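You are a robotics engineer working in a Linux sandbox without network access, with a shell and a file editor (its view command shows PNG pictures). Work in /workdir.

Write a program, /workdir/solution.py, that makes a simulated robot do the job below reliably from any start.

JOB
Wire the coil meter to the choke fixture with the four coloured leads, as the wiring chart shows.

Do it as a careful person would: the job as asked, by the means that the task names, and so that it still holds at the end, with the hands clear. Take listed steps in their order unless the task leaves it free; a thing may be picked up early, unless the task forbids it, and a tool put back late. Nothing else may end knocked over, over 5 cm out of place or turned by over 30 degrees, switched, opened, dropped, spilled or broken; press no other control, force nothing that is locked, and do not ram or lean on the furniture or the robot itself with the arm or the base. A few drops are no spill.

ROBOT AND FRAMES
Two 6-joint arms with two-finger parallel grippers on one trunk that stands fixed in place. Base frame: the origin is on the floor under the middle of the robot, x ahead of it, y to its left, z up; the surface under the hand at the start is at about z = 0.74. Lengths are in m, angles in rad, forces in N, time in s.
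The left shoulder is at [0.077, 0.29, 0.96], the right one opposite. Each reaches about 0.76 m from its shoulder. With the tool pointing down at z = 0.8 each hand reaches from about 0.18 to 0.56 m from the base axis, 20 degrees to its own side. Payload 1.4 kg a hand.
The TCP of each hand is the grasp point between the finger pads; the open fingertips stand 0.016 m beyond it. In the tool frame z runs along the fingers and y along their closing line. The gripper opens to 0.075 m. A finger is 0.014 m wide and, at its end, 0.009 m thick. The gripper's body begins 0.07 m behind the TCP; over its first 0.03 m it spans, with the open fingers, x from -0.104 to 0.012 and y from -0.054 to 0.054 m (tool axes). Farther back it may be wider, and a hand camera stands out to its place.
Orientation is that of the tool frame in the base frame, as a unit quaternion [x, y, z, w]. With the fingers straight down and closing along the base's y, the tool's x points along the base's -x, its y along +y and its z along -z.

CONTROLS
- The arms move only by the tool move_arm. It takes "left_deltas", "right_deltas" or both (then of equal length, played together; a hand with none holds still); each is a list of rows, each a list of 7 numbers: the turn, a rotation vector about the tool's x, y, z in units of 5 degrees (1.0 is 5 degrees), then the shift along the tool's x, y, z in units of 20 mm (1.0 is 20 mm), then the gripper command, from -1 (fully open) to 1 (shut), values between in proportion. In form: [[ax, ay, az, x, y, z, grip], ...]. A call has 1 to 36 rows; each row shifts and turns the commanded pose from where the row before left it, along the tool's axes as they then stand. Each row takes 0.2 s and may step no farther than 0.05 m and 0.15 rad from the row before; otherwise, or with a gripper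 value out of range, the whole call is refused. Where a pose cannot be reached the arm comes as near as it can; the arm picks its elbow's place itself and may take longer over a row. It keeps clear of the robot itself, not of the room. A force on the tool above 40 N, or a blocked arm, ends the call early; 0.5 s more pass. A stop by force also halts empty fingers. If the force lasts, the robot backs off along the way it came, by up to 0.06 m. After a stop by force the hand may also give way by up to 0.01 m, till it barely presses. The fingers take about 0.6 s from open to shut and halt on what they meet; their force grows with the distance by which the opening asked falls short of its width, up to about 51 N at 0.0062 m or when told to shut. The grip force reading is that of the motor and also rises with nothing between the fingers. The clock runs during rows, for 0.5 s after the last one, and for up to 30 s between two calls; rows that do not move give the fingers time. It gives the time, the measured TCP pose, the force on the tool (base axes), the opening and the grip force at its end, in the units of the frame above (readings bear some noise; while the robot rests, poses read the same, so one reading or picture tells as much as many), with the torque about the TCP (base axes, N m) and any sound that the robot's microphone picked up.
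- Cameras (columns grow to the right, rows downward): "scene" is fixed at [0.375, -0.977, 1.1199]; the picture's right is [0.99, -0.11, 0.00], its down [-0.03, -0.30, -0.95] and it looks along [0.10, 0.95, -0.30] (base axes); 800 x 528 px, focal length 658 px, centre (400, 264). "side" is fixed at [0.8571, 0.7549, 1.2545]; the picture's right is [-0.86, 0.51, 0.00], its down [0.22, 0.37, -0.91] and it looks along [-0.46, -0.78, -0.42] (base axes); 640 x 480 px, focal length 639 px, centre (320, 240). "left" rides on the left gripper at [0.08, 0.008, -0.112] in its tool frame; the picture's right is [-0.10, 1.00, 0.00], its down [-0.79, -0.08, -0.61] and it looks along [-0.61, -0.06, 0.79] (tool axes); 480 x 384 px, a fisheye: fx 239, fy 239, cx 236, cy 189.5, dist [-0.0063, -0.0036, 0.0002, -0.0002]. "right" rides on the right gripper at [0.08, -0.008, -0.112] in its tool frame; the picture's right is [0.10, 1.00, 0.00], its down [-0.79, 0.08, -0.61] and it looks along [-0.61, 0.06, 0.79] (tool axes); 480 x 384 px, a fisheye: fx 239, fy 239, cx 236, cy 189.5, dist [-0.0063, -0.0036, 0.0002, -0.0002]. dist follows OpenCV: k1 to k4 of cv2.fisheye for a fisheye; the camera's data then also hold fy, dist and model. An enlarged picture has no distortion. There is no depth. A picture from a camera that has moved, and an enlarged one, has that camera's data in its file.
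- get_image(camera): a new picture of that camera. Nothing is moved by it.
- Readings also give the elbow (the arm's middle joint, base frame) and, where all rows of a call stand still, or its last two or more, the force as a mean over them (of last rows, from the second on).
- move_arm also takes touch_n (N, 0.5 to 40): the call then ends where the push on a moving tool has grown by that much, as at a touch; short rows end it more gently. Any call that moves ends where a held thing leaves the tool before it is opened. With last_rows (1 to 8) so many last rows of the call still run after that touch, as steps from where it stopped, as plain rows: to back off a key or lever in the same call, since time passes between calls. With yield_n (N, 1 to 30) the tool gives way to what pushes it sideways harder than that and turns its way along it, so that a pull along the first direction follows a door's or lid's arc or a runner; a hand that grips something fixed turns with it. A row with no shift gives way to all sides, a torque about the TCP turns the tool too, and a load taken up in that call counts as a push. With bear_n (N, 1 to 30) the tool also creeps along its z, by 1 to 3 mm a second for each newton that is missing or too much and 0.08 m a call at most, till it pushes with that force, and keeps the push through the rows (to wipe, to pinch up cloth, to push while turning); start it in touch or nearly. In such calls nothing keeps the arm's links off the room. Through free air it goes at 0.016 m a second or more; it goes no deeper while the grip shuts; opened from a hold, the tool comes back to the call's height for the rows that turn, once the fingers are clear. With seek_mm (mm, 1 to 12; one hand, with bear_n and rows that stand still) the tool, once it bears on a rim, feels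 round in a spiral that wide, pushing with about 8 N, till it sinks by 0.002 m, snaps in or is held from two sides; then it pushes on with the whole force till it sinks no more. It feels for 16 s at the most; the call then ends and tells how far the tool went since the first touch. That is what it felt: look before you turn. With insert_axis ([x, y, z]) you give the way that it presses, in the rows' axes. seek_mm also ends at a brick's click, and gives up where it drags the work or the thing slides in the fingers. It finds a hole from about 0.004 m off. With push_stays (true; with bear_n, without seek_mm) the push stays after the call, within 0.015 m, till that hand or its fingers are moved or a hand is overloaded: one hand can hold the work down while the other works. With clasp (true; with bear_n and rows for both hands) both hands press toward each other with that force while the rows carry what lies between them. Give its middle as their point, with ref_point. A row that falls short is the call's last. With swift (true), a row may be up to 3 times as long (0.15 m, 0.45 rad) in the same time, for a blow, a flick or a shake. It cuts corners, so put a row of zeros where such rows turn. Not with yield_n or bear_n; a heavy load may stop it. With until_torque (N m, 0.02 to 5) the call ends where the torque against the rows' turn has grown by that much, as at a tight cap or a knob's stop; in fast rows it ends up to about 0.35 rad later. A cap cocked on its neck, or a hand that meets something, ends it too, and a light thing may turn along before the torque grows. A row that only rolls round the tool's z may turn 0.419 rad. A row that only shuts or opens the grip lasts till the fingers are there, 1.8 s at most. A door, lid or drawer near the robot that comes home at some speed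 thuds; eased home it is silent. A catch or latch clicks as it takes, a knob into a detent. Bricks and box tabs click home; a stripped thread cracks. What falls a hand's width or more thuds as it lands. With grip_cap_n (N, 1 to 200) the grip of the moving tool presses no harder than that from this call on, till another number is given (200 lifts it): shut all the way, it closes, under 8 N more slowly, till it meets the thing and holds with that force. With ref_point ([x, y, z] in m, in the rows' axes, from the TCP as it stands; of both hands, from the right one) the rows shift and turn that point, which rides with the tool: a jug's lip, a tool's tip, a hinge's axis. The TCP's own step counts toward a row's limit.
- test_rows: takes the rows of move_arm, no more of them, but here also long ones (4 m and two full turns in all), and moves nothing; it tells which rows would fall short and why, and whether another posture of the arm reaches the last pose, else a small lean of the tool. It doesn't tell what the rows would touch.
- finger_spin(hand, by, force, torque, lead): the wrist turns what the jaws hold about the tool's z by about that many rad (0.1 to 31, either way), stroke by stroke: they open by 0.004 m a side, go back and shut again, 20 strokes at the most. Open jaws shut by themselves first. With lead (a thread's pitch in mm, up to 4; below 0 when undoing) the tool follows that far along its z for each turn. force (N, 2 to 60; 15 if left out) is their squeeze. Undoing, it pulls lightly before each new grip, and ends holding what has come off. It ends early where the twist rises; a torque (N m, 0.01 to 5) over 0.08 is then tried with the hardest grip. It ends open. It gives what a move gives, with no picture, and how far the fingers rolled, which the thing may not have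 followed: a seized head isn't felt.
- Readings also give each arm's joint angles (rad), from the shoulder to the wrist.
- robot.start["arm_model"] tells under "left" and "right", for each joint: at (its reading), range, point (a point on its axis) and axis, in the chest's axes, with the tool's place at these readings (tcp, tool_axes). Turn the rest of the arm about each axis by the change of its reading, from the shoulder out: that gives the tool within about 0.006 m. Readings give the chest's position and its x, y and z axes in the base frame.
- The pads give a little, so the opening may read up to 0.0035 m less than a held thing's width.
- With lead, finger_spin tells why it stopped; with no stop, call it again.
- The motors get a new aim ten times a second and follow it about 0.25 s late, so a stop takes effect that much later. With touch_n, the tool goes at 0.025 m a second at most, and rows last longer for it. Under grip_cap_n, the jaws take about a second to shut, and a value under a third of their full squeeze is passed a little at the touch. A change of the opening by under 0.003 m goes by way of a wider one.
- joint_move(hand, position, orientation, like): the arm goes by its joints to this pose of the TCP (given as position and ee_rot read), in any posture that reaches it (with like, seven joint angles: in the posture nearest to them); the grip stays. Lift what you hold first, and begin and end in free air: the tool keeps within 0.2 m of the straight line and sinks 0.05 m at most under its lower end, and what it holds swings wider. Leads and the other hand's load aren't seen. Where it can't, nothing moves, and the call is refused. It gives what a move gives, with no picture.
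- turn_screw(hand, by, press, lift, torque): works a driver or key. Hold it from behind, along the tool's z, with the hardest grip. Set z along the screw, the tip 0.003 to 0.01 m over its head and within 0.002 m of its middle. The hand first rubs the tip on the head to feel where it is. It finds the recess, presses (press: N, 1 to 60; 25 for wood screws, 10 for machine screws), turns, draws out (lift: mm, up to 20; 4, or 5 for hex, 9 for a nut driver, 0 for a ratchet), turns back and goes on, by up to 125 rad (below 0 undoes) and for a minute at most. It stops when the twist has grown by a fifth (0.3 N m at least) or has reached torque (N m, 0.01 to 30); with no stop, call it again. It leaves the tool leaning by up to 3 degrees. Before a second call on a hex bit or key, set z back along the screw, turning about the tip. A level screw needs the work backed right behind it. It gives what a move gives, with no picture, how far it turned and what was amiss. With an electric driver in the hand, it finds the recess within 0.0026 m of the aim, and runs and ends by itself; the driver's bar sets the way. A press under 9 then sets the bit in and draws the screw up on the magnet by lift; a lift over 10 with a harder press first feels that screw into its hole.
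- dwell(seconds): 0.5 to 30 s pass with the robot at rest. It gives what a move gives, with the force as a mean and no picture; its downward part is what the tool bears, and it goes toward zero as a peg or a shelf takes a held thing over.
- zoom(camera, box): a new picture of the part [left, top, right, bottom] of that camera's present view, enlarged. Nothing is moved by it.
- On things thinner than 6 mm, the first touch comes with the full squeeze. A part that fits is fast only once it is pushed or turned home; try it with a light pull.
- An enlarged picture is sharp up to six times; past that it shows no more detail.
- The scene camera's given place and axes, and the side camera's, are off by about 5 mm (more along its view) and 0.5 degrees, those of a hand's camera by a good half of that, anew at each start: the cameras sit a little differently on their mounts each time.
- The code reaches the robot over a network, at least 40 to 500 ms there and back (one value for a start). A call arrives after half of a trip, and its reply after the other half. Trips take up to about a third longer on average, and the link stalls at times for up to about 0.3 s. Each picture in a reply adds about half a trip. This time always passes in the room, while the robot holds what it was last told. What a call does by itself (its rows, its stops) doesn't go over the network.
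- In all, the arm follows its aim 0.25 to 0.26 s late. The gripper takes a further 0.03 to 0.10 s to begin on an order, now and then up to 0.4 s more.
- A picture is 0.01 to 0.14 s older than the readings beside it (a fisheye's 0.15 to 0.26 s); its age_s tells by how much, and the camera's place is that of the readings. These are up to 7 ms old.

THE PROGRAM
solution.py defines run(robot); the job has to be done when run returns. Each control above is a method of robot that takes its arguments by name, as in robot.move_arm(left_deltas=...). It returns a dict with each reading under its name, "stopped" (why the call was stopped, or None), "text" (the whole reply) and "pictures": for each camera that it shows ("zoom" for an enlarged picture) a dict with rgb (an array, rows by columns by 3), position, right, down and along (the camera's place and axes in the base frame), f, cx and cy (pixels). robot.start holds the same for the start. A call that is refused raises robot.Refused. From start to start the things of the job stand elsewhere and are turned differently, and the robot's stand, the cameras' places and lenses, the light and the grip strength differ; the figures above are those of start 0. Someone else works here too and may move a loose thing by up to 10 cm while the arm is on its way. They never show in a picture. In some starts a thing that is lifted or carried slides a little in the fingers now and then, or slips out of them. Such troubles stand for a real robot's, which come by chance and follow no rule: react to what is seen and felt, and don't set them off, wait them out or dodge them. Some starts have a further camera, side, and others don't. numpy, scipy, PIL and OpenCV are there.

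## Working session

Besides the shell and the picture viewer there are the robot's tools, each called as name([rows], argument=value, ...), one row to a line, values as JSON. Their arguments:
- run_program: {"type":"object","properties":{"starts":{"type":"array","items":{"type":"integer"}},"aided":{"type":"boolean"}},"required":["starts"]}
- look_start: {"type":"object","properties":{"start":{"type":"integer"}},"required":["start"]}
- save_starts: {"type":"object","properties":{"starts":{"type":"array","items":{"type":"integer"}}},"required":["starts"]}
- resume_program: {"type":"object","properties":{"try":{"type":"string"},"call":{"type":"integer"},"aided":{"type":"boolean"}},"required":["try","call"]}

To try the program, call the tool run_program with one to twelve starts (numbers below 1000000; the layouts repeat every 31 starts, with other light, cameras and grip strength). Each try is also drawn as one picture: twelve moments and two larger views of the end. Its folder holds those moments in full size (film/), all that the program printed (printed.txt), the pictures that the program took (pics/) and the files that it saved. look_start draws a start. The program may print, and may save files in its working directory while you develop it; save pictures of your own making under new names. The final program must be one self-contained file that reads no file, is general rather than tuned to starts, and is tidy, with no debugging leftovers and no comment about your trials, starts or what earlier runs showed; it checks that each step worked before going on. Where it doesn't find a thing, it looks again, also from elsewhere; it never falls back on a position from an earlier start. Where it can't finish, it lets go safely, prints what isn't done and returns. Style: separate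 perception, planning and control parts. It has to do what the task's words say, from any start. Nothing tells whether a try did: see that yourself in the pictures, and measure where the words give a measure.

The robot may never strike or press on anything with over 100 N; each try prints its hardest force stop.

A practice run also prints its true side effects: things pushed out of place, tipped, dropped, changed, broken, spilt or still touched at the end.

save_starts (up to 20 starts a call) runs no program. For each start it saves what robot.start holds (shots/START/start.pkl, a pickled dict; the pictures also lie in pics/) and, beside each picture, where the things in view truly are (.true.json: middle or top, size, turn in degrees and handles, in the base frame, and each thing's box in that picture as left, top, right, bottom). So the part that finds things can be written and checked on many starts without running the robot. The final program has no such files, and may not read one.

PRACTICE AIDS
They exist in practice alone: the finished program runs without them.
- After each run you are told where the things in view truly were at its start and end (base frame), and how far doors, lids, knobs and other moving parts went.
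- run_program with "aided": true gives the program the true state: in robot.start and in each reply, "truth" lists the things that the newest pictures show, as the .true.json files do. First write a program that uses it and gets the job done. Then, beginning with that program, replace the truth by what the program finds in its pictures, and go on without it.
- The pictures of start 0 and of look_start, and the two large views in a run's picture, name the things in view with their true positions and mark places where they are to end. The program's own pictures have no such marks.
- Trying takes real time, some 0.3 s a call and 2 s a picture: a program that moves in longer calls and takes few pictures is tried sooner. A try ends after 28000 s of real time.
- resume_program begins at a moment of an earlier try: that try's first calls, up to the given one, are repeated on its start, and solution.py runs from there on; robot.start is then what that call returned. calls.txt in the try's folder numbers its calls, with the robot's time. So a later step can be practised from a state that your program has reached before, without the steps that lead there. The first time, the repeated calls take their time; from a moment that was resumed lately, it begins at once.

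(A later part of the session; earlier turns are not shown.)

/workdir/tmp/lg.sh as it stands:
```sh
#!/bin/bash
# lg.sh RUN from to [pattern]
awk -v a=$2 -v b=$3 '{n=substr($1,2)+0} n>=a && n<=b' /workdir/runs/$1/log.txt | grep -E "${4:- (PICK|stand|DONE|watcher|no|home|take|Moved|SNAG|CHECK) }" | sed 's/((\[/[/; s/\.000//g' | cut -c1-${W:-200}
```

View /workdir/runs/026_start45/film.png

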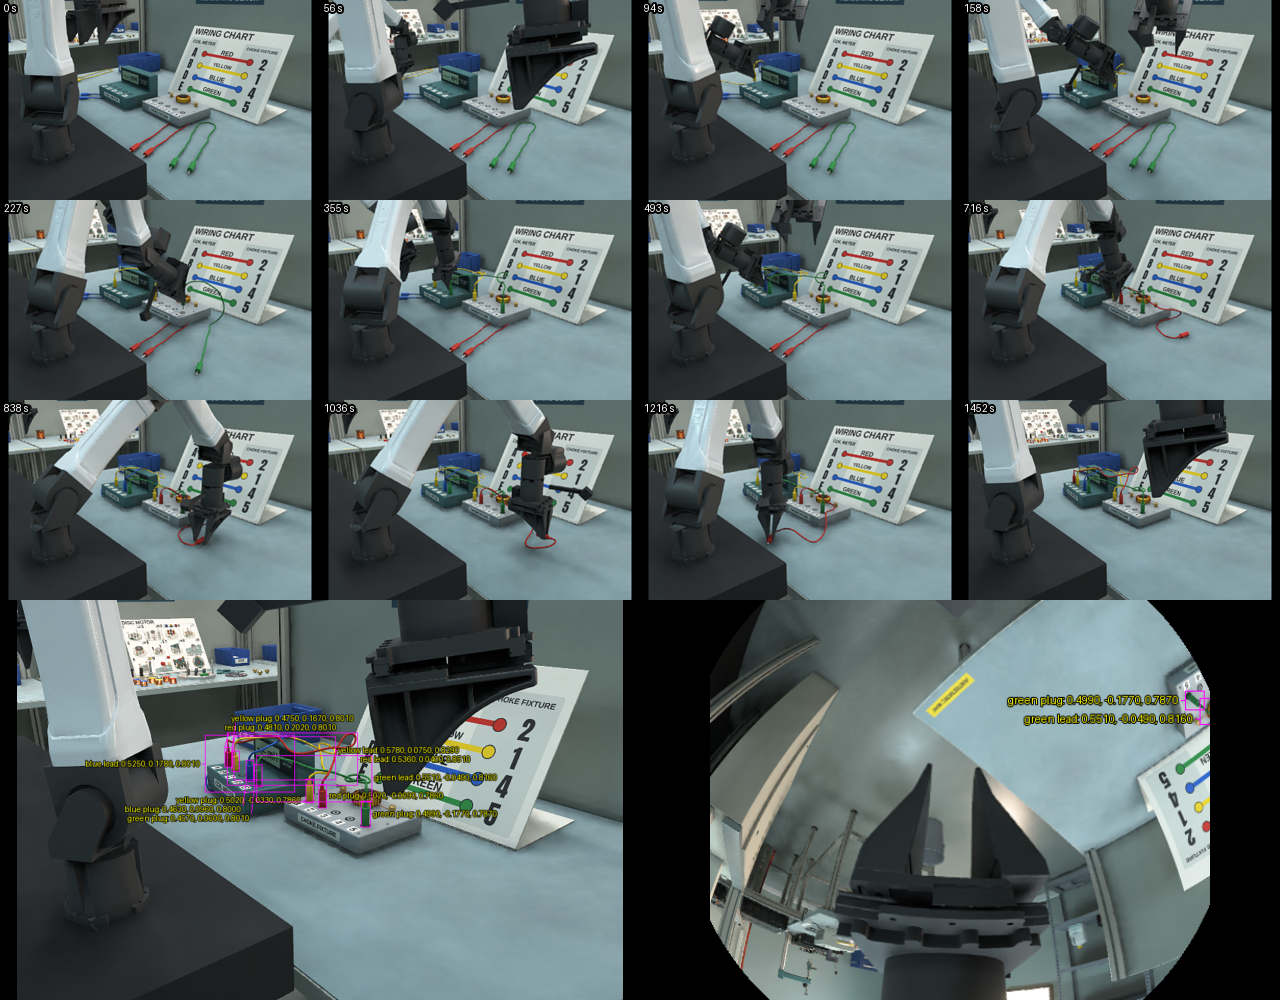

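```bash
cd /workdir; for s in 34 40 32; do echo == $s; W=175 tmp/lg.sh 026_start$s 0 1000 " (PICK|SNAG|caught|DRAG|CABLE|SPREAD|NOPICK) " | sed 's/ False 0)/)/'; done; W=200 tmp/lg.sh 026_start51 325 393 " (take|stand|SNAG|home|watcher) "
```

```text
== 34
#24 50s caught {'blue': array([0.484, 0.212, 0.74 ])} [-0.220 -0.632 0.385]
#31 62s PICK yellow left [0.382 0.433 0.746] (0) True ([0.360 0.383 0.746] 180.0) [0.363 0.473 0.746] -79.0 90) ([0.371 0.430 0.746] -79.0 90))
#88 171s PICK yellow left [0.427 0.429 0.746] (-0.559) False None [0.418 0.429 0.747] -133.0 90) ([0.503 0.151 0.801] -101.0 1))
#131 258s PICK blue left [0.416 0.267 0.745] (0.419) False ([0.330 0.473 0.746] 180.0) [0.435 0.301 0.747] -127.0 90) ([0.408 0.266 0.746] -127.0 90))
#179 358s PICK blue left [0.342 0.483 0.746] (-0.559) False None [0.408 0.374 0.747] -57.0 90) ([0.331 0.479 0.751] -93.0 105))
#220 440s PICK blue left [0.347 0.476 0.745] (-0.559) False None [0.413 0.379 0.747] -91.0 90) ([0.337 0.474 0.747] -110.0 90))
#262 524s PICK blue left [0.405 0.333 0.746] (0) True ([0.360 0.293 0.746] 180.0) [0.396 0.330 0.747] -131.0 90) ([0.503 0.079 0.800] -136.0 1))
#320 638s PICK green right [0.341 -0.392 0.745] (-0.559) False None [0.336 -0.392 0.746] -88.0 90) ([0.335 -0.415 0.746] -85.0 90))
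#332 657s PICK green right [0.340 -0.415 0.744] (-0.559) False None [0.335 -0.389 0.746] -90.0 90) ([0.335 -0.415 0.747] -86.0 90))
#375 742s PICK green right [0.341 -0.378 0.744] (-0.559) False None [0.336 -0.376 0.747] 91.0 90) ([0.486 -0.182 0.786] -75.0 1))
#426 832s PICK red right [0.387 -0.246 0.745] (0) True ([0.345 -0.307 0.746] 180.0) [0.379 -0.240 0.747] -90.0 90) ([0.384 -0.264 0.747] -63.0 86))
#479 935s PICK red right [0.510 -0.265 0.746] (0) False ([0.330 -0.067 0.746] -120.0) [0.476 -0.075 0.786] -43.0 1) ([0.499 -0.264 0.749] 128.0 77))
#501 976s PICK red left [0.333 -0.069 0.746] (-0.559) False None [0.476 -0.075 0.786] -43.0 1) ([0.321 -0.072 0.750] 126.0 70))
== 40
#24 38s caught {'red': array([ 0.364, -0.312,  0.74 ])} [-0.230 -0.638 0.405]
#27 41s PICK green right [0.372 -0.475 0.744] (-0.559) False None [0.386 -0.456 0.746] -95.0 90) ([0.383 -0.500 0.746] -95.0 90))
#66 102s PICK green right [0.365 -0.503 0.745] (-0.559) False None [0.389 -0.276 0.787] -116.0 1) ([0.383 -0.493 0.747] -46.0 90))
#116 176s PICK red right [0.285 -0.342 0.745] (0.419) False ([0.345 -0.573 0.746] -165.0) [0.297 -0.335 0.747] -62.0 90) ([0.318 -0.374 0.747] -61.0 90))
#163 257s PICK red right [0.332 -0.476 0.745] (-0.559) False None [0.373 -0.566 0.747] -66.0 92) ([0.350 -0.460 0.747] -123.0 90))
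#205 322s PICK red right [0.448 -0.491 0.745] (-0.559) False None [0.467 -0.476 0.748] 149.0 85) ([0.420 -0.173 0.786] -149.0 2))
#260 401s PICK yellow left [0.373 0.273 0.745] (-0.559) False None [0.383 0.321 0.746] -120.0 90) ([0.363 0.285 0.746] -123.0 90))
#300 462s PICK yellow left [0.404 0.321 0.747] (-0.559) False None [0.391 0.334 0.747] 40.0 90) ([0.453 0.051 0.800] -107.0 1))
#357 545s PICK blue left [0.332 0.136 0.744] (0) True ([0.345 0.207 0.746] 180.0) [0.336 0.166 0.747] -112.0 87) ([0.325 0.144 0.747] -87.0 90))
#372 560s PICK blue left [0.336 0.144 0.743] (0.593) True ([0.345 0.207 0.746] 180.0) [0.334 0.174 0.747] -113.0 87) ([0.328 0.154 0.747] -90.0 90))
#445 669s PICK blue left [0.421 0.113 0.754] (0.593) True ([0.405 0.147 0.746] -150.0) [0.411 0.130 0.760] -91.0 42) ([0.454 -0.021 0.806] -97.0 2))
#483 721s PICK blue left [0.442 0.169 0.744] (0.209) True ([0.360 0.207 0.746] 180.0) [0.430 0.184 0.747] -110.0 90) ([0.454 -0.020 0.806] -96.0 2))
#503 746s PICK blue left [0.385 0.191 0.745] (0) True ([0.360 0.147 0.746] -165.0) [0.374 0.203 0.746] -105.0 90) ([0.454 -0.020 0.806] -95.0 2))
#542 790s PICK blue left [0.414 0.159 0.744] (0) True ([0.375 0.177 0.746] -165.0) [0.402 0.171 0.747] -77.0 90) ([0.453 -0.020 0.806] -95.0 1))
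== 32
#24 46s caught {'blue': array([0.492, 0.164, 0.74 ])} [-0.220 -0.633 0.391]
#28 53s PICK yellow left [0.419 0.370 0.745] (0) True ([0.374 0.330 0.746] 180.0) [0.425 0.414 0.746] -101.0 90) ([0.417 0.370 0.746] -101.0 90))
#85 147s PICK yellow left [0.457 0.381 0.745] (0) True ([0.419 0.360 0.746] 135.0) [0.453 0.387 0.747] -142.0 90) ([0.453 0.101 0.801] -95.0 2))
#151 258s PICK blue left [0.409 0.213 0.745] (0.419) False ([0.344 0.450 0.746] 180.0) [0.429 0.255 0.746] -120.0 90) ([0.407 0.217 0.747] -120.0 90))
#171 295s SNAG 53.1 [0.471 0.170 1.076]
#186 321s PICK blue left [0.409 0.207 0.745] (0.209) False ([0.344 0.450 0.746] 180.0) [0.442 0.289 0.747] -110.0 90) ([0.407 0.209 0.746] -51.0 90))
#236 414s PICK blue left [0.430 0.300 0.746] (-0.559) False None [0.435 0.292 0.747] 25.0 90) ([0.358 0.468 0.747] -34.0 90))
#287 507s PICK blue left [0.395 0.391 0.746] (-0.559) False None [0.432 0.041 0.800] -103.0 1) ([0.393 0.392 0.747] -138.0 90))
#331 587s PICK green right [0.289 -0.441 0.744] (-0.559) False None [0.305 -0.439 0.746] -92.0 90) ([0.303 -0.482 0.746] -92.0 90))
#377 666s PICK green right [0.298 -0.501 0.746] (-0.559) False None [0.387 -0.230 0.786] -99.0 0) ([0.313 -0.495 0.747] 137.0 90))
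#431 761s PICK red right [0.377 -0.312 0.745] (-0.559) False None [0.385 -0.308 0.747] -77.0 90) ([0.394 -0.352 0.747] -82.0 90))
#475 834s PICK red right [0.375 -0.358 0.745] (0) True ([0.374 -0.360 0.746] 180.0) [0.399 -0.122 0.786] -86.0 1) ([0.386 -0.351 0.747] -48.0 90))
#327 492s take False 0.978 1.033 41.8 0.349 [0.376 0.406 0.745] 0.571 [0.377 0.395 0.747] -73.0 90) ([0.361 0.420 0.746] 85.0 90))
#329 493s take False 1.284 0.488 17.3 0.612 [0.376 0.407 0.745] 0.870 [0.377 0.395 0.747] -73.0 90) ([0.364 0.426 0.747] 85.0 90))
#331 495s take True 3.3 3.0 0.323 2.8 [0.373 0.408 0.748] 2.3 [0.375 0.397 0.748] -72.0 94) ([0.372 0.436 0.747] -113.0 90))
#342 509s take True 2.4 1.245 6.2 1.056 [0.367 0.363 0.744] 3.1 [0.368 0.352 0.746] -77.0 90) ([0.486 0.409 0.747] 51.0 90))
#351 524s watcher [0.384 -0.217 1.014]
#354 528s watcher [0.317 -0.182 1.014]
#357 531s watcher [0.271 -0.143 1.014]
#360 534s stand blue meter tip [15.3 -3.3 40.4] lean [-0.2 0.8 -57.3] held [-20.4 -0.2 -1.7] [0 -0.553 -0.044] [0.470 0.045 0.851] -77.0 1) ([0.616 0.364 0.747] 167.0 88))
#363 537s stand blue meter tip [-13.7 2.4 6.8] lean [-1.9 0.6 -57.3] held [-8.0 0.7 2.8] [-0.288 1.279 -0.051] [0.457 0.055 0.822] -77.0 0) ([0.616 0.364 0.747] 162.0 88))
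#366 540s stand blue meter tip [0.6 -0.2 3.1] lean [0.5 -0.3 -57.3] held [-7.6 0.8 2.8] [0.001 0.876 -0.053] [0.469 0.048 0.818] -77.0 2) ([0.616 0.364 0.747] 162.0 88))
#369 546s stand blue meter tip [0.6 1.1 -9.5] lean [1.2 0.0 -57.3] held [-7.0 0.8 2.5] [-0.205 0.544 -0.053] [0.469 0.049 0.805] -76.0 1) ([0.616 0.364 0.747] 162.0 88))
#370 549s home blue meter 4.0 [12.4 -0.0 -2.3] [0.469 0.049 0.805] -76.0 1) ([0.616 0.364 0.747] 162.0 88))
#372 552s home blue meter 6.2 [8.5 -2.0 -7.6] [0.471 0.049 0.805] -74.0 4) ([0.616 0.364 0.747] 162.0 88))
#374 554s home blue meter 6.4 [6.7 -2.9 -4.7] [0.472 0.049 0.805] -74.0 5) ([0.616 0.363 0.747] 162.0 88))
#376 556s home blue meter 6.7 [5.6 -2.7 -1.7] [0.472 0.049 0.805] -74.0 6) ([0.616 0.363 0.747] 162.0 88))
#378 557s home blue meter 6.7 [-0.6 3.1 6.6] [0.473 0.049 0.805] -75.0 8) ([0.616 0.363 0.747] 162.0 88))
#380 559s home blue meter 6.8 [-1.1 2.9 5.7] [0.473 0.049 0.805] -75.0 9) ([0.616 0.363 0.747] 162.0 88))
#382 560s home blue meter 7.2 [-1.7 1.6 2.3] [0.473 0.049 0.805] -75.0 8) ([0.616 0.363 0.747] 162.0 88))
#384 562s home blue meter 6.9 [-2.1 0.8 -0.2] [0.473 0.049 0.805] -75.0 8) ([0.616 0.363 0.747] 162.0 88))
#388 570s home blue meter 5.9 [-1.8 0.5 2.1] [0.472 0.049 0.805] -76.0 6) ([0.616 0.363 0.747] 162.0 88))
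```

```bash
cd /workdir; W=185 tmp/lg.sh 026_start40 352 582 " (take|stand|SNAG|home|PICK|DONE) " | sed 's/ False 0)/)/'; W=170 tmp/lg.sh 026_start40 490 503 " (play|sight) "
```

```text
#353 538s DONE yellow fixture -0.104 [0.431 -0.139 0.786] 126.0 3) ([0.453 0.051 0.800] -108.0 0))
#357 545s PICK blue left [0.332 0.136 0.744] (0) True ([0.345 0.207 0.746] 180.0) [0.336 0.166 0.747] -112.0 87) ([0.325 0.144 0.747] -87.0 90))
#359 548s take False 0.591 2.3 39.6 7.7 [0.331 0.135 0.743] 0.624 [0.336 0.166 0.747] -112.0 87) ([0.325 0.144 0.747] -87.0 90))
#361 550s take False 0.064 2.8 17.9 0.861 [0.332 0.136 0.743] 0.677 [0.336 0.166 0.747] -112.0 87) ([0.325 0.144 0.747] -87.0 90))
#363 551s take False 0.478 0.012 15.7 0.258 [0.331 0.135 0.743] 0.657 [0.336 0.166 0.747] -112.0 87) ([0.325 0.144 0.747] -87.0 90))
#365 553s take True 0.873 1.734 0.220 2.7 [0.333 0.137 0.744] 4.3 [0.337 0.167 0.746] -110.0 90) ([0.326 0.145 0.747] -86.0 93))
#372 560s PICK blue left [0.336 0.144 0.743] (0.593) True ([0.345 0.207 0.746] 180.0) [0.334 0.174 0.747] -113.0 87) ([0.328 0.154 0.747] -90.0 90))
#374 565s take False 1.945 0.393 42.2 4.5 [0.337 0.144 0.743] 0.009 [0.334 0.174 0.747] -113.0 87) ([0.328 0.154 0.747] -90.0 90))
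#376 566s take False 0.342 0.871 15.6 0.355 [0.337 0.144 0.743] 0.309 [0.334 0.174 0.747] -113.0 87) ([0.328 0.154 0.747] -90.0 90))
#378 568s take True 0.945 1.259 0.638 1.371 [0.337 0.145 0.743] 0.389 [0.337 0.180 0.747] -117.0 87) ([0.329 0.154 0.747] -89.0 90))
#392 590s take True 1.637 1.505 5.5 10.5 [0.347 0.205 0.744] 0.656 [0.386 0.270 0.749] -157.0 99) ([0.339 0.214 0.749] -102.0 99))
#403 608s stand blue meter tip [-1.0 -0.4 36.4] lean [-1.8 -1.2 -57.3] held [-5.4 0.5 4.4] [0.8 2.1 0.0] [0.434 0.126 0.763] -56.0 26) ([0.453 -0.021 0.852] -100.0 3))
#406 611s stand blue meter tip [-1.7 1.3 11.0] lean [-2.5 -0.2 -57.2] held [-5.4 0.5 4.2] [1.5 4.8 0.0] [0.404 0.146 0.758] -92.0 49) ([0.453 -0.020 0.826] -99.0 2))
#409 614s stand blue meter tip [1.2 0.3 3.3] lean [0.8 0.3 -57.3] held [-5.4 0.7 4.2] [1.0 4.0 0.0] [0.404 0.146 0.758] -92.0 49) ([0.454 -0.022 0.818] -99.0 2))
#412 620s stand blue meter tip [-0.1 0.9 -9.6] lean [0.9 0.8 -57.3] held [-5.3 0.8 4.2] [0.6 4.1 0.0] [0.404 0.146 0.758] -93.0 49) ([0.453 -0.021 0.805] -99.0 2))
#413 622s home blue meter 4.0 [11.7 -1.5 -2.8] [0.404 0.146 0.758] -93.0 49) ([0.453 -0.021 0.805] -99.0 2))
#415 625s home blue meter 6.7 [9.3 -4.1 -6.2] [0.406 0.144 0.758] -97.0 48) ([0.455 -0.021 0.805] -98.0 6))
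#417 627s home blue meter 7.2 [4.9 -1.4 1.0] [0.407 0.142 0.758] -97.0 46) ([0.456 -0.021 0.805] -99.0 8))
#419 629s home blue meter 7.4 [2.6 -1.4 1.7] [0.407 0.139 0.758] -96.0 46) ([0.457 -0.021 0.805] -99.0 9))
#422 638s play left 1 [0.446 -0.033 0.816] strain 8.0 F (-0.200 -0.900 0.200) w 0.026 (left hand out of reach, approached as far as the arm can: row 1 (row 1: the arm can't take that po
#423 638s home blue meter 7.7 [5.5 -0.9 1.6] [0.409 0.131 0.759] -94.0 45) ([0.456 -0.021 0.805] -97.0 8))
#425 640s home blue meter 7.8 [1.3 -1.8 3.5] [0.410 0.130 0.759] -92.0 44) ([0.457 -0.021 0.805] -97.0 10))
#427 642s home blue meter 7.8 [1.8 -0.7 5.9] [0.410 0.130 0.759] -92.0 44) ([0.457 -0.021 0.805] -97.0 10))
#429 643s home blue meter 7.8 [0.7 -0.2 3.3] [0.410 0.130 0.759] -91.0 43) ([0.457 -0.021 0.805] -98.0 10))
#432 654s play left 1 [0.447 -0.033 0.816] strain 8.1 F (-1.600 0.900 -0.300) w 0.026 (left hand out of reach, approached as far as the arm can: row 1 (row 1: the arm can't take that po
#433 654s home blue meter 7.4 [5.0 -0.7 2.4] [0.411 0.130 0.760] -90.0 42) ([0.456 -0.021 0.806] -96.0 8))
#435 655s home blue meter 7.6 [2.2 0.5 5.3] [0.411 0.130 0.760] -90.0 42) ([0.457 -0.021 0.806] -97.0 10))
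#438 659s DONE blue meter 8.0 [0.411 0.130 0.760] -91.0 42) ([0.457 -0.021 0.806] -97.0 10))
#445 669s PICK blue left [0.421 0.113 0.754] (0.593) True ([0.405 0.147 0.746] -150.0) [0.411 0.130 0.760] -91.0 42) ([0.454 -0.021 0.806] -97.0 2))
#447 675s take False 3.3 1.725 36.1 5.6 [0.420 0.113 0.760] 38.6 [0.411 0.130 0.760] -91.0 42) ([0.454 -0.021 0.806] -97.0 2))
#449 676s take False 0.429 1.858 15.2 0.386 [0.421 0.113 0.760] 37.4 [0.411 0.130 0.760] -91.0 42) ([0.454 -0.021 0.806] -97.0 2))
#453 680s take True 1.702 1.198 9.8 0.273 [0.420 0.113 0.760] 40.3 [0.411 0.130 0.760] -91.0 42) ([0.454 -0.021 0.806] -97.0 2))
#465 702s take True 8.5 0.990 4.6 5.9 [0.417 0.144 0.746] 16.0 [0.409 0.155 0.749] -74.0 98) ([0.454 -0.020 0.806] -96.0 2))
#468 705s take True 7.4 0.452 0.160 1.453 [0.424 0.148 0.750] 12.0 [0.417 0.158 0.749] -69.0 99) ([0.454 -0.020 0.806] -96.0 2))
#472 709s take True 7.7 0.445 0.040 1.621 [0.431 0.152 0.750] 12.1 [0.424 0.163 0.749] -69.0 100) ([0.454 -0.020 0.806] -96.0 2))
#475 712s take True 8.2 0.730 0.141 5.1 [0.440 0.156 0.750] 16.1 [0.432 0.167 0.750] -69.0 101) ([0.454 -0.020 0.806] -96.0 2))
#483 721s PICK blue left [0.442 0.169 0.744] (0.209) True ([0.360 0.207 0.746] 180.0) [0.430 0.184 0.747] -110.0 90) ([0.454 -0.020 0.806] -96.0 2))
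#485 723s take False 2.7 3.2 43.8 0.353 [0.443 0.170 0.744] 0.275 [0.430 0.184 0.747] -110.0 90) ([0.454 -0.020 0.806] -96.0 2))
#487 725s take False 0.743 0.673 16.5 0.417 [0.443 0.170 0.743] 0.864 [0.430 0.184 0.747] -110.0 90) ([0.454 -0.020 0.806] -96.0 2))
#489 726s take True 0.796 0.400 0.902 0.150 [0.442 0.170 0.744] 0.922 [0.430 0.184 0.747] -110.0 90) ([0.453 -0.020 0.806] -96.0 2))
#503 746s PICK blue left [0.385 0.191 0.745] (0) True ([0.360 0.147 0.746] -165.0) [0.374 0.203 0.746] -105.0 90) ([0.454 -0.020 0.806] -95.0 2))
#505 748s take False 0.782 0.086 43.8 0.698 [0.385 0.191 0.744] 0.366 [0.374 0.203 0.746] -105.0 90) ([0.454 -0.020 0.806] -95.0 2))
#507 750s take False 1.921 1.695 14.6 0.354 [0.384 0.192 0.744] 0.646 [0.374 0.203 0.746] -105.0 90) ([0.454 -0.020 0.806] -95.0 2))
#509 752s take True 0.411 1.860 0.102 6.9 [0.385 0.189 0.745] 2.4 [0.374 0.200 0.747] -98.0 90) ([0.454 -0.020 0.806] -95.0 2))
#520 767s take True 8.5 1.609 5.6 5.3 [0.372 0.145 0.745] 4.0 [0.364 0.154 0.749] -87.0 98) ([0.453 -0.020 0.806] -95.0 2))
#523 770s take True 7.7 1.352 0.087 6.9 [0.380 0.145 0.750] 16.0 [0.372 0.155 0.749] -93.0 99) ([0.453 -0.020 0.806] -95.0 2))
#527 775s take True 8.1 1.322 0.015 2.3 [0.388 0.146 0.750] 12.0 [0.380 0.156 0.749] -86.0 99) ([0.453 -0.020 0.806] -95.0 2))
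#531 778s take True 6.5 0.787 0.111 3.9 [0.397 0.146 0.749] 12.0 [0.393 0.159 0.749] -82.0 98) ([0.453 -0.020 0.806] -95.0 2))
#535 782s take True 9.0 1.424 0.133 7.3 [0.407 0.148 0.750] 16.1 [0.399 0.159 0.749] -79.0 98) ([0.453 -0.020 0.806] -95.0 1))
#542 790s PICK blue left [0.414 0.159 0.744] (0) True ([0.375 0.177 0.746] -165.0) [0.402 0.171 0.747] -77.0 90) ([0.453 -0.020 0.806] -95.0 1))
#544 793s take False 1.280 2.5 43.9 0.702 [0.413 0.160 0.744] 0.163 [0.402 0.171 0.747] -77.0 90) ([0.453 -0.020 0.806] -95.0 1))
#546 795s take False 0.388 0.063 16.9 0.197 [0.413 0.160 0.744] 0.289 [0.402 0.171 0.747] -77.0 90) ([0.453 -0.020 0.806] -95.0 1))
#548 796s take True 1.745 1.259 0.021 1.519 [0.412 0.158 0.745] 0.642 [0.402 0.170 0.747] -76.0 90) ([0.453 -0.020 0.806] -95.0 1))
#560 813s take True 3.1 1.053 6.1 2.1 [0.377 0.175 0.745] 8.1 [0.368 0.185 0.749] -89.0 98) ([0.453 -0.020 0.806] -95.0 2))
#563 816s take True 4.4 0.506 0.061 4.8 [0.381 0.175 0.751] 16.5 [0.371 0.185 0.749] -93.0 100) ([0.453 -0.020 0.806] -95.0 2))
#567 820s take True 4.3 0.788 0.397 2.7 [0.386 0.175 0.751] 16.6 [0.376 0.184 0.749] -88.0 100) ([0.453 -0.020 0.806] -95.0 2))
#580 840s stand blue fixture tip [5.3 7.4 36.5] lean [-4.0 0.2 -57.2] held [-5.1 0.4 -3.0] [-0.9 4.2 -0.2] [0.410 -0.241 0.836] -93.0 5) ([0.453 -0.022 0.806] -97.0 2))
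#490 728s play left 2 [0.439 0.172 0.756] strain 1.651 F (0.100 -0.400 0.900) w 0.011 
#491 730s play left 6 [0.443 0.194 0.793] strain 3.6 F (0.600 -1.100 -0.200) w 0.011 
#492 732s play left 6 [0.413 0.206 0.780] strain 1.907 F (0.800 -0.500 0.100) w 0.011 
#493 733s play left 5 [0.359 0.205 0.764] strain 3.3 F (0.700 0.800 -0.200) w 0.011 
#494 734s play left 4 [0.356 0.208 0.756] strain 1.239 F (0.100 0.300 0) w 0.011 
#495 736s play left 2 [0.357 0.207 0.755] strain 4.2 F (0.500 -0.200 3.9) w 0.011 
#496 736s play left 1 [0.357 0.206 0.755] strain 4.2 F (-0.400 -1.500 4.2) w 0.016 
#497 738s play left 2 [0.357 0.206 0.755] strain 2.2 F (0 0 2.2) w 0.016 
#498 741s play left 16 [0.362 0.208 0.772] strain 19.2 F (-0.300 0.300 4.6) w 0.016 
#499 741s sight blue 0.125 6 [0.1 -3.5 4.2 -7.6 -0.9 0.0] [0.006 0.133 -0.070 0.015 -0.226 0]
#500 743s play left 5 [0.364 0.209 0.799] strain 4.5 F (4.2 -0.600 -1.800) w 0.016 
#501 746s play left 10 [0.359 0.208 0.843] strain 2.9 F (1.800 -0.400 0.700) w 0.016 
#502 746s sight blue 1 70 [-5.9 0.3 -2.3 161.9 0.8 0.0] [4.4 0.0 2.8 0.0 -0.8 -0.0]
#503 746s sight blue 1 70 [-4.2 0.5 -0.9 162.2 0.5 0.0] [2.6 0.0 1.7 -0.0 -0.3 -0.0]
```

View /workdir/runs/026_start40/film.png

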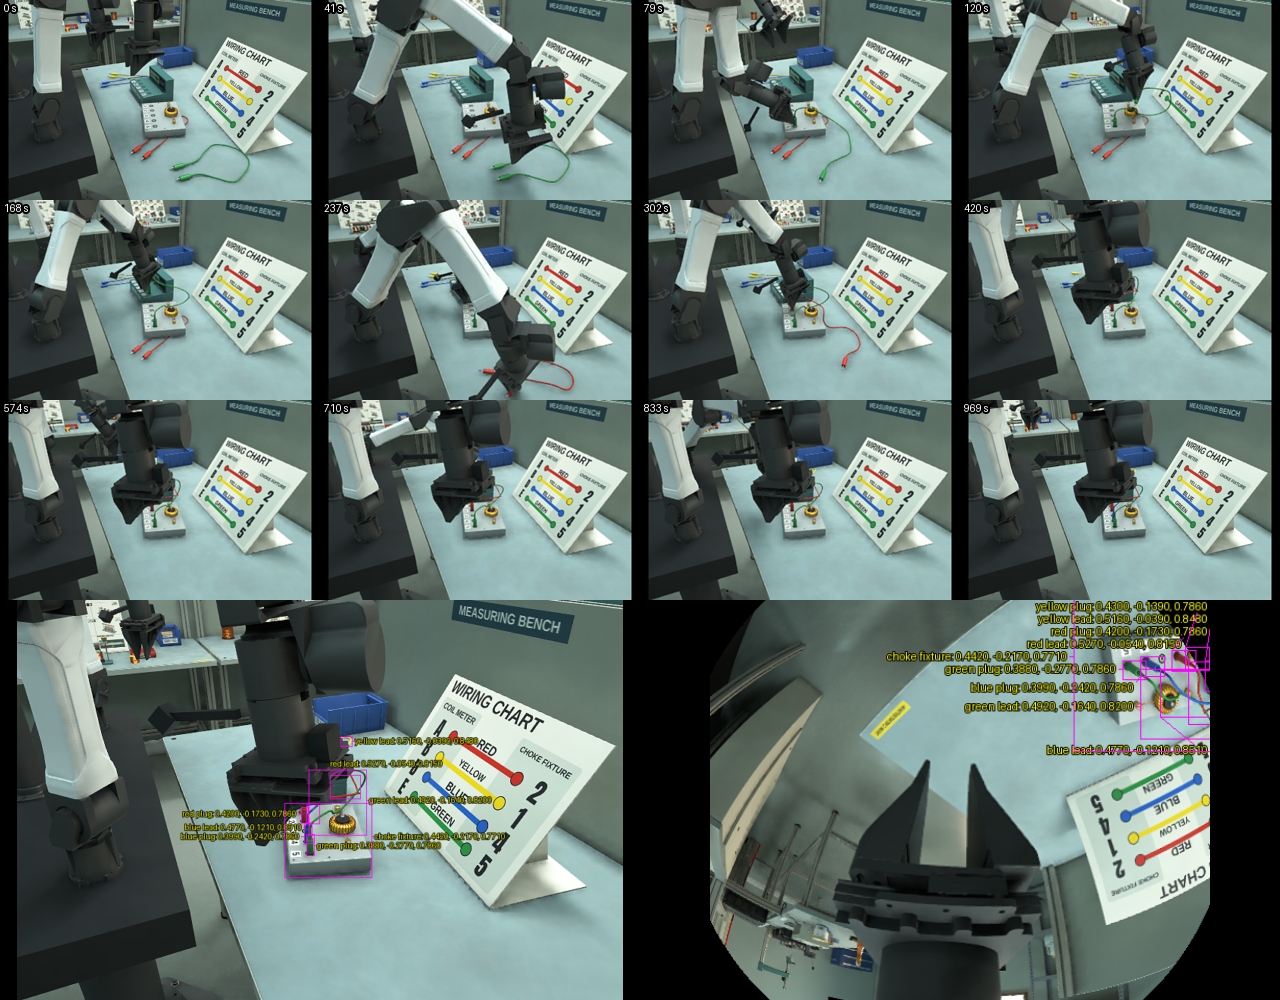

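```bash
cd /workdir/tmp; cat ed.py; cat t17.py | head -50; sed -n 55,85p ../src/p20_panels.py; grep -n "def nearest_foot" -A8 ../src/*.py
```

```text
import os
os.chdir('/workdir/src')
def sub(f,*pairs):
    s=open(f).read()
    for a,b in pairs:
        assert a in s,(f,a); s=s.replace(a,b)
    open(f,'w').write(s)
def between(f,a,b,new):
    s=open(f).read(); i=s.index(a); j=s.index(b,i) if b else len(s); open(f,'w').write(s[:i]+new+s[j:])
from lib import *
W={'red':(0,1),'yellow':(1,0),'blue':(3,3),'green':(4,4)}
D4=float(sys.argv[1]) if len(sys.argv)>1 else -0.08
nrel=0
for st in range(31):
    d=start(st); T=things(st); chest=Pose(d['chest position'],nearest_rotation(np.array(d['chest axes']).T)); E=Estimate(); E.state[[3,9]]=D4
    arms=[Arm(s,Chain(d['arm_model'][s],chest),E) for s in ('left','right')]
    boxes={k:true_box(T,k) for k in KINDS}; m=boxes[METER].p; bench=Bench(m[0]-.215,m[1]-.55,m[1]+.4)
    L={c:[] for c in COLOURS}
    for t in T:
        if 'plug' in t['name']:
            h=np.radians(t['yaw']-90); p=np.array(t['centre'])+-0.003*bearing(h); p[2]=BENCH+PLUG_RADIUS; L[t['name'].split()[0]].append(lying_plug(p,h))
    standing=[]; s=f'{st:2d} '; t0=time.time(); tm=0
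    for c in ('green','red','yellow','blue'):
        mate=None
        for k in (KINDS if c in('yellow','blue') else KINDS[::-1]):
            sock=boxes[k].apply(socket_place(W[c][KINDS.index(k)]))
            room=Room(boxes,standing,[p for v in L.values() for p in v]); t=time.time()
            az=[plugging_azimuth(a,room,boxes[k],sock) for a in arms]
            pk=next(possible_picks(arms,[a for a,z in zip(arms,az) if z is not None],room,[Track(p,0,0) for p in L[c]],sock,mate,bench),None); tm=max(tm,time.time()-t)
            s+=f'|{c[0]}{k.name[0]} '+''.join('-' if a is None else '+' for a in az)
            if pk is None: s+=' NONE '
            else:
                s+=' '+pk.arm.side[0].upper()+('!' if pk.spot and not pk.regrip else '')+'w%d'%len(list(arms[1-arms.index(pk.arm)].watching_poses(room,sock,az[arms.index(pk.arm)] or 0)))
                if pk.spot: nrel+=1; s+=f'{np.degrees(pk.grip.tilt):.0f}>{np.linalg.norm(pk.spot.p-pk.track.pose.p)*100:.0f},{np.degrees(wrap(heading(pk.spot.R[:,2])-heading(pk.track.pose.R[:,2]))):.0f}'
                L[c].remove(pk.track.pose)
            standing.append(upright_plug(sock,0,0)); mate=sock
    print(s,f'{tm:.1f}s')
print(nrel)


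# ======================================================================
# Perception: the meter and the fixture
# ======================================================================

BENCH = 0.74
SOCKET_PITCH = 0.036
LABEL_X, LABEL_HALF = -0.025, 0.009
BOX_FRONT, BOX_BACK, BOX_HALF = -0.0375, 0.1075, 0.098

# A box's frame: origin in the middle socket, x to its back, y to its left, z up.
# plate is the depth of its name plate's middle; parts are (low, high) corners of what stands on it.
BoxKind = namedtuple("BoxKind", "name sockets top plate parts")
METER = BoxKind("meter", "ABCDE", BENCH + 0.048, 0.023,
                (((0.0675, -BOX_HALF, 0), (BOX_BACK, BOX_HALF, 0.06)),))
FIXTURE = BoxKind("fixture", "12345", BENCH + 0.034, 0.016,
                  (((0.04, -0.072, 0), (0.1, 0.072, 0.03)),))
KINDS = (METER, FIXTURE)


def socket_place(index):
    return np.array([0.0, (2 - index) * SOCKET_PITCH, 0.0])


def nearest_foot(box, point):
    """The point of a box's footprint that is nearest to a point."""
    x, y, _ = box.local(point)
    return box.apply([np.clip(x, BOX_FRONT, BOX_BACK), np.clip(y, -BOX_HALF, BOX_HALF), BENCH - box.p[2]])


../src/p20_panels.py:80:def nearest_foot(box, point):
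../src/p20_panels.py-81-    """The point of a box's footprint that is nearest to a point."""
../src/p20_panels.py-82-    x, y, _ = box.local(point)
../src/p20_panels.py-83-    return box.apply([np.clip(x, BOX_FRONT, BOX_BACK), np.clip(y, -BOX_HALF, BOX_HALF), BENCH - box.p[2]])
../src/p20_panels.py-84-
../src/p20_panels.py-85-
../src/p20_panels.py-86-def panel_edges():
../src/p20_panels.py-87-    """Edges of the labels and socket rings: points, tangents, and the way to the light side."""
../src/p20_panels.py-88-    edges = []
```

save_starts(starts=[45,51,55])

```text
shots/45: start.pkl, pics/000_scene.true.json, pics/000_right.true.json, pics/000_left.true.json, pics/000_side.true.json
shots/51: start.pkl, pics/000_scene.true.json, pics/000_right.true.json, pics/000_left.true.json, pics/000_side.true.json
shots/55: start.pkl, pics/000_scene.true.json, pics/000_right.true.json, pics/000_left.true.json, pics/000_side.true.json
```

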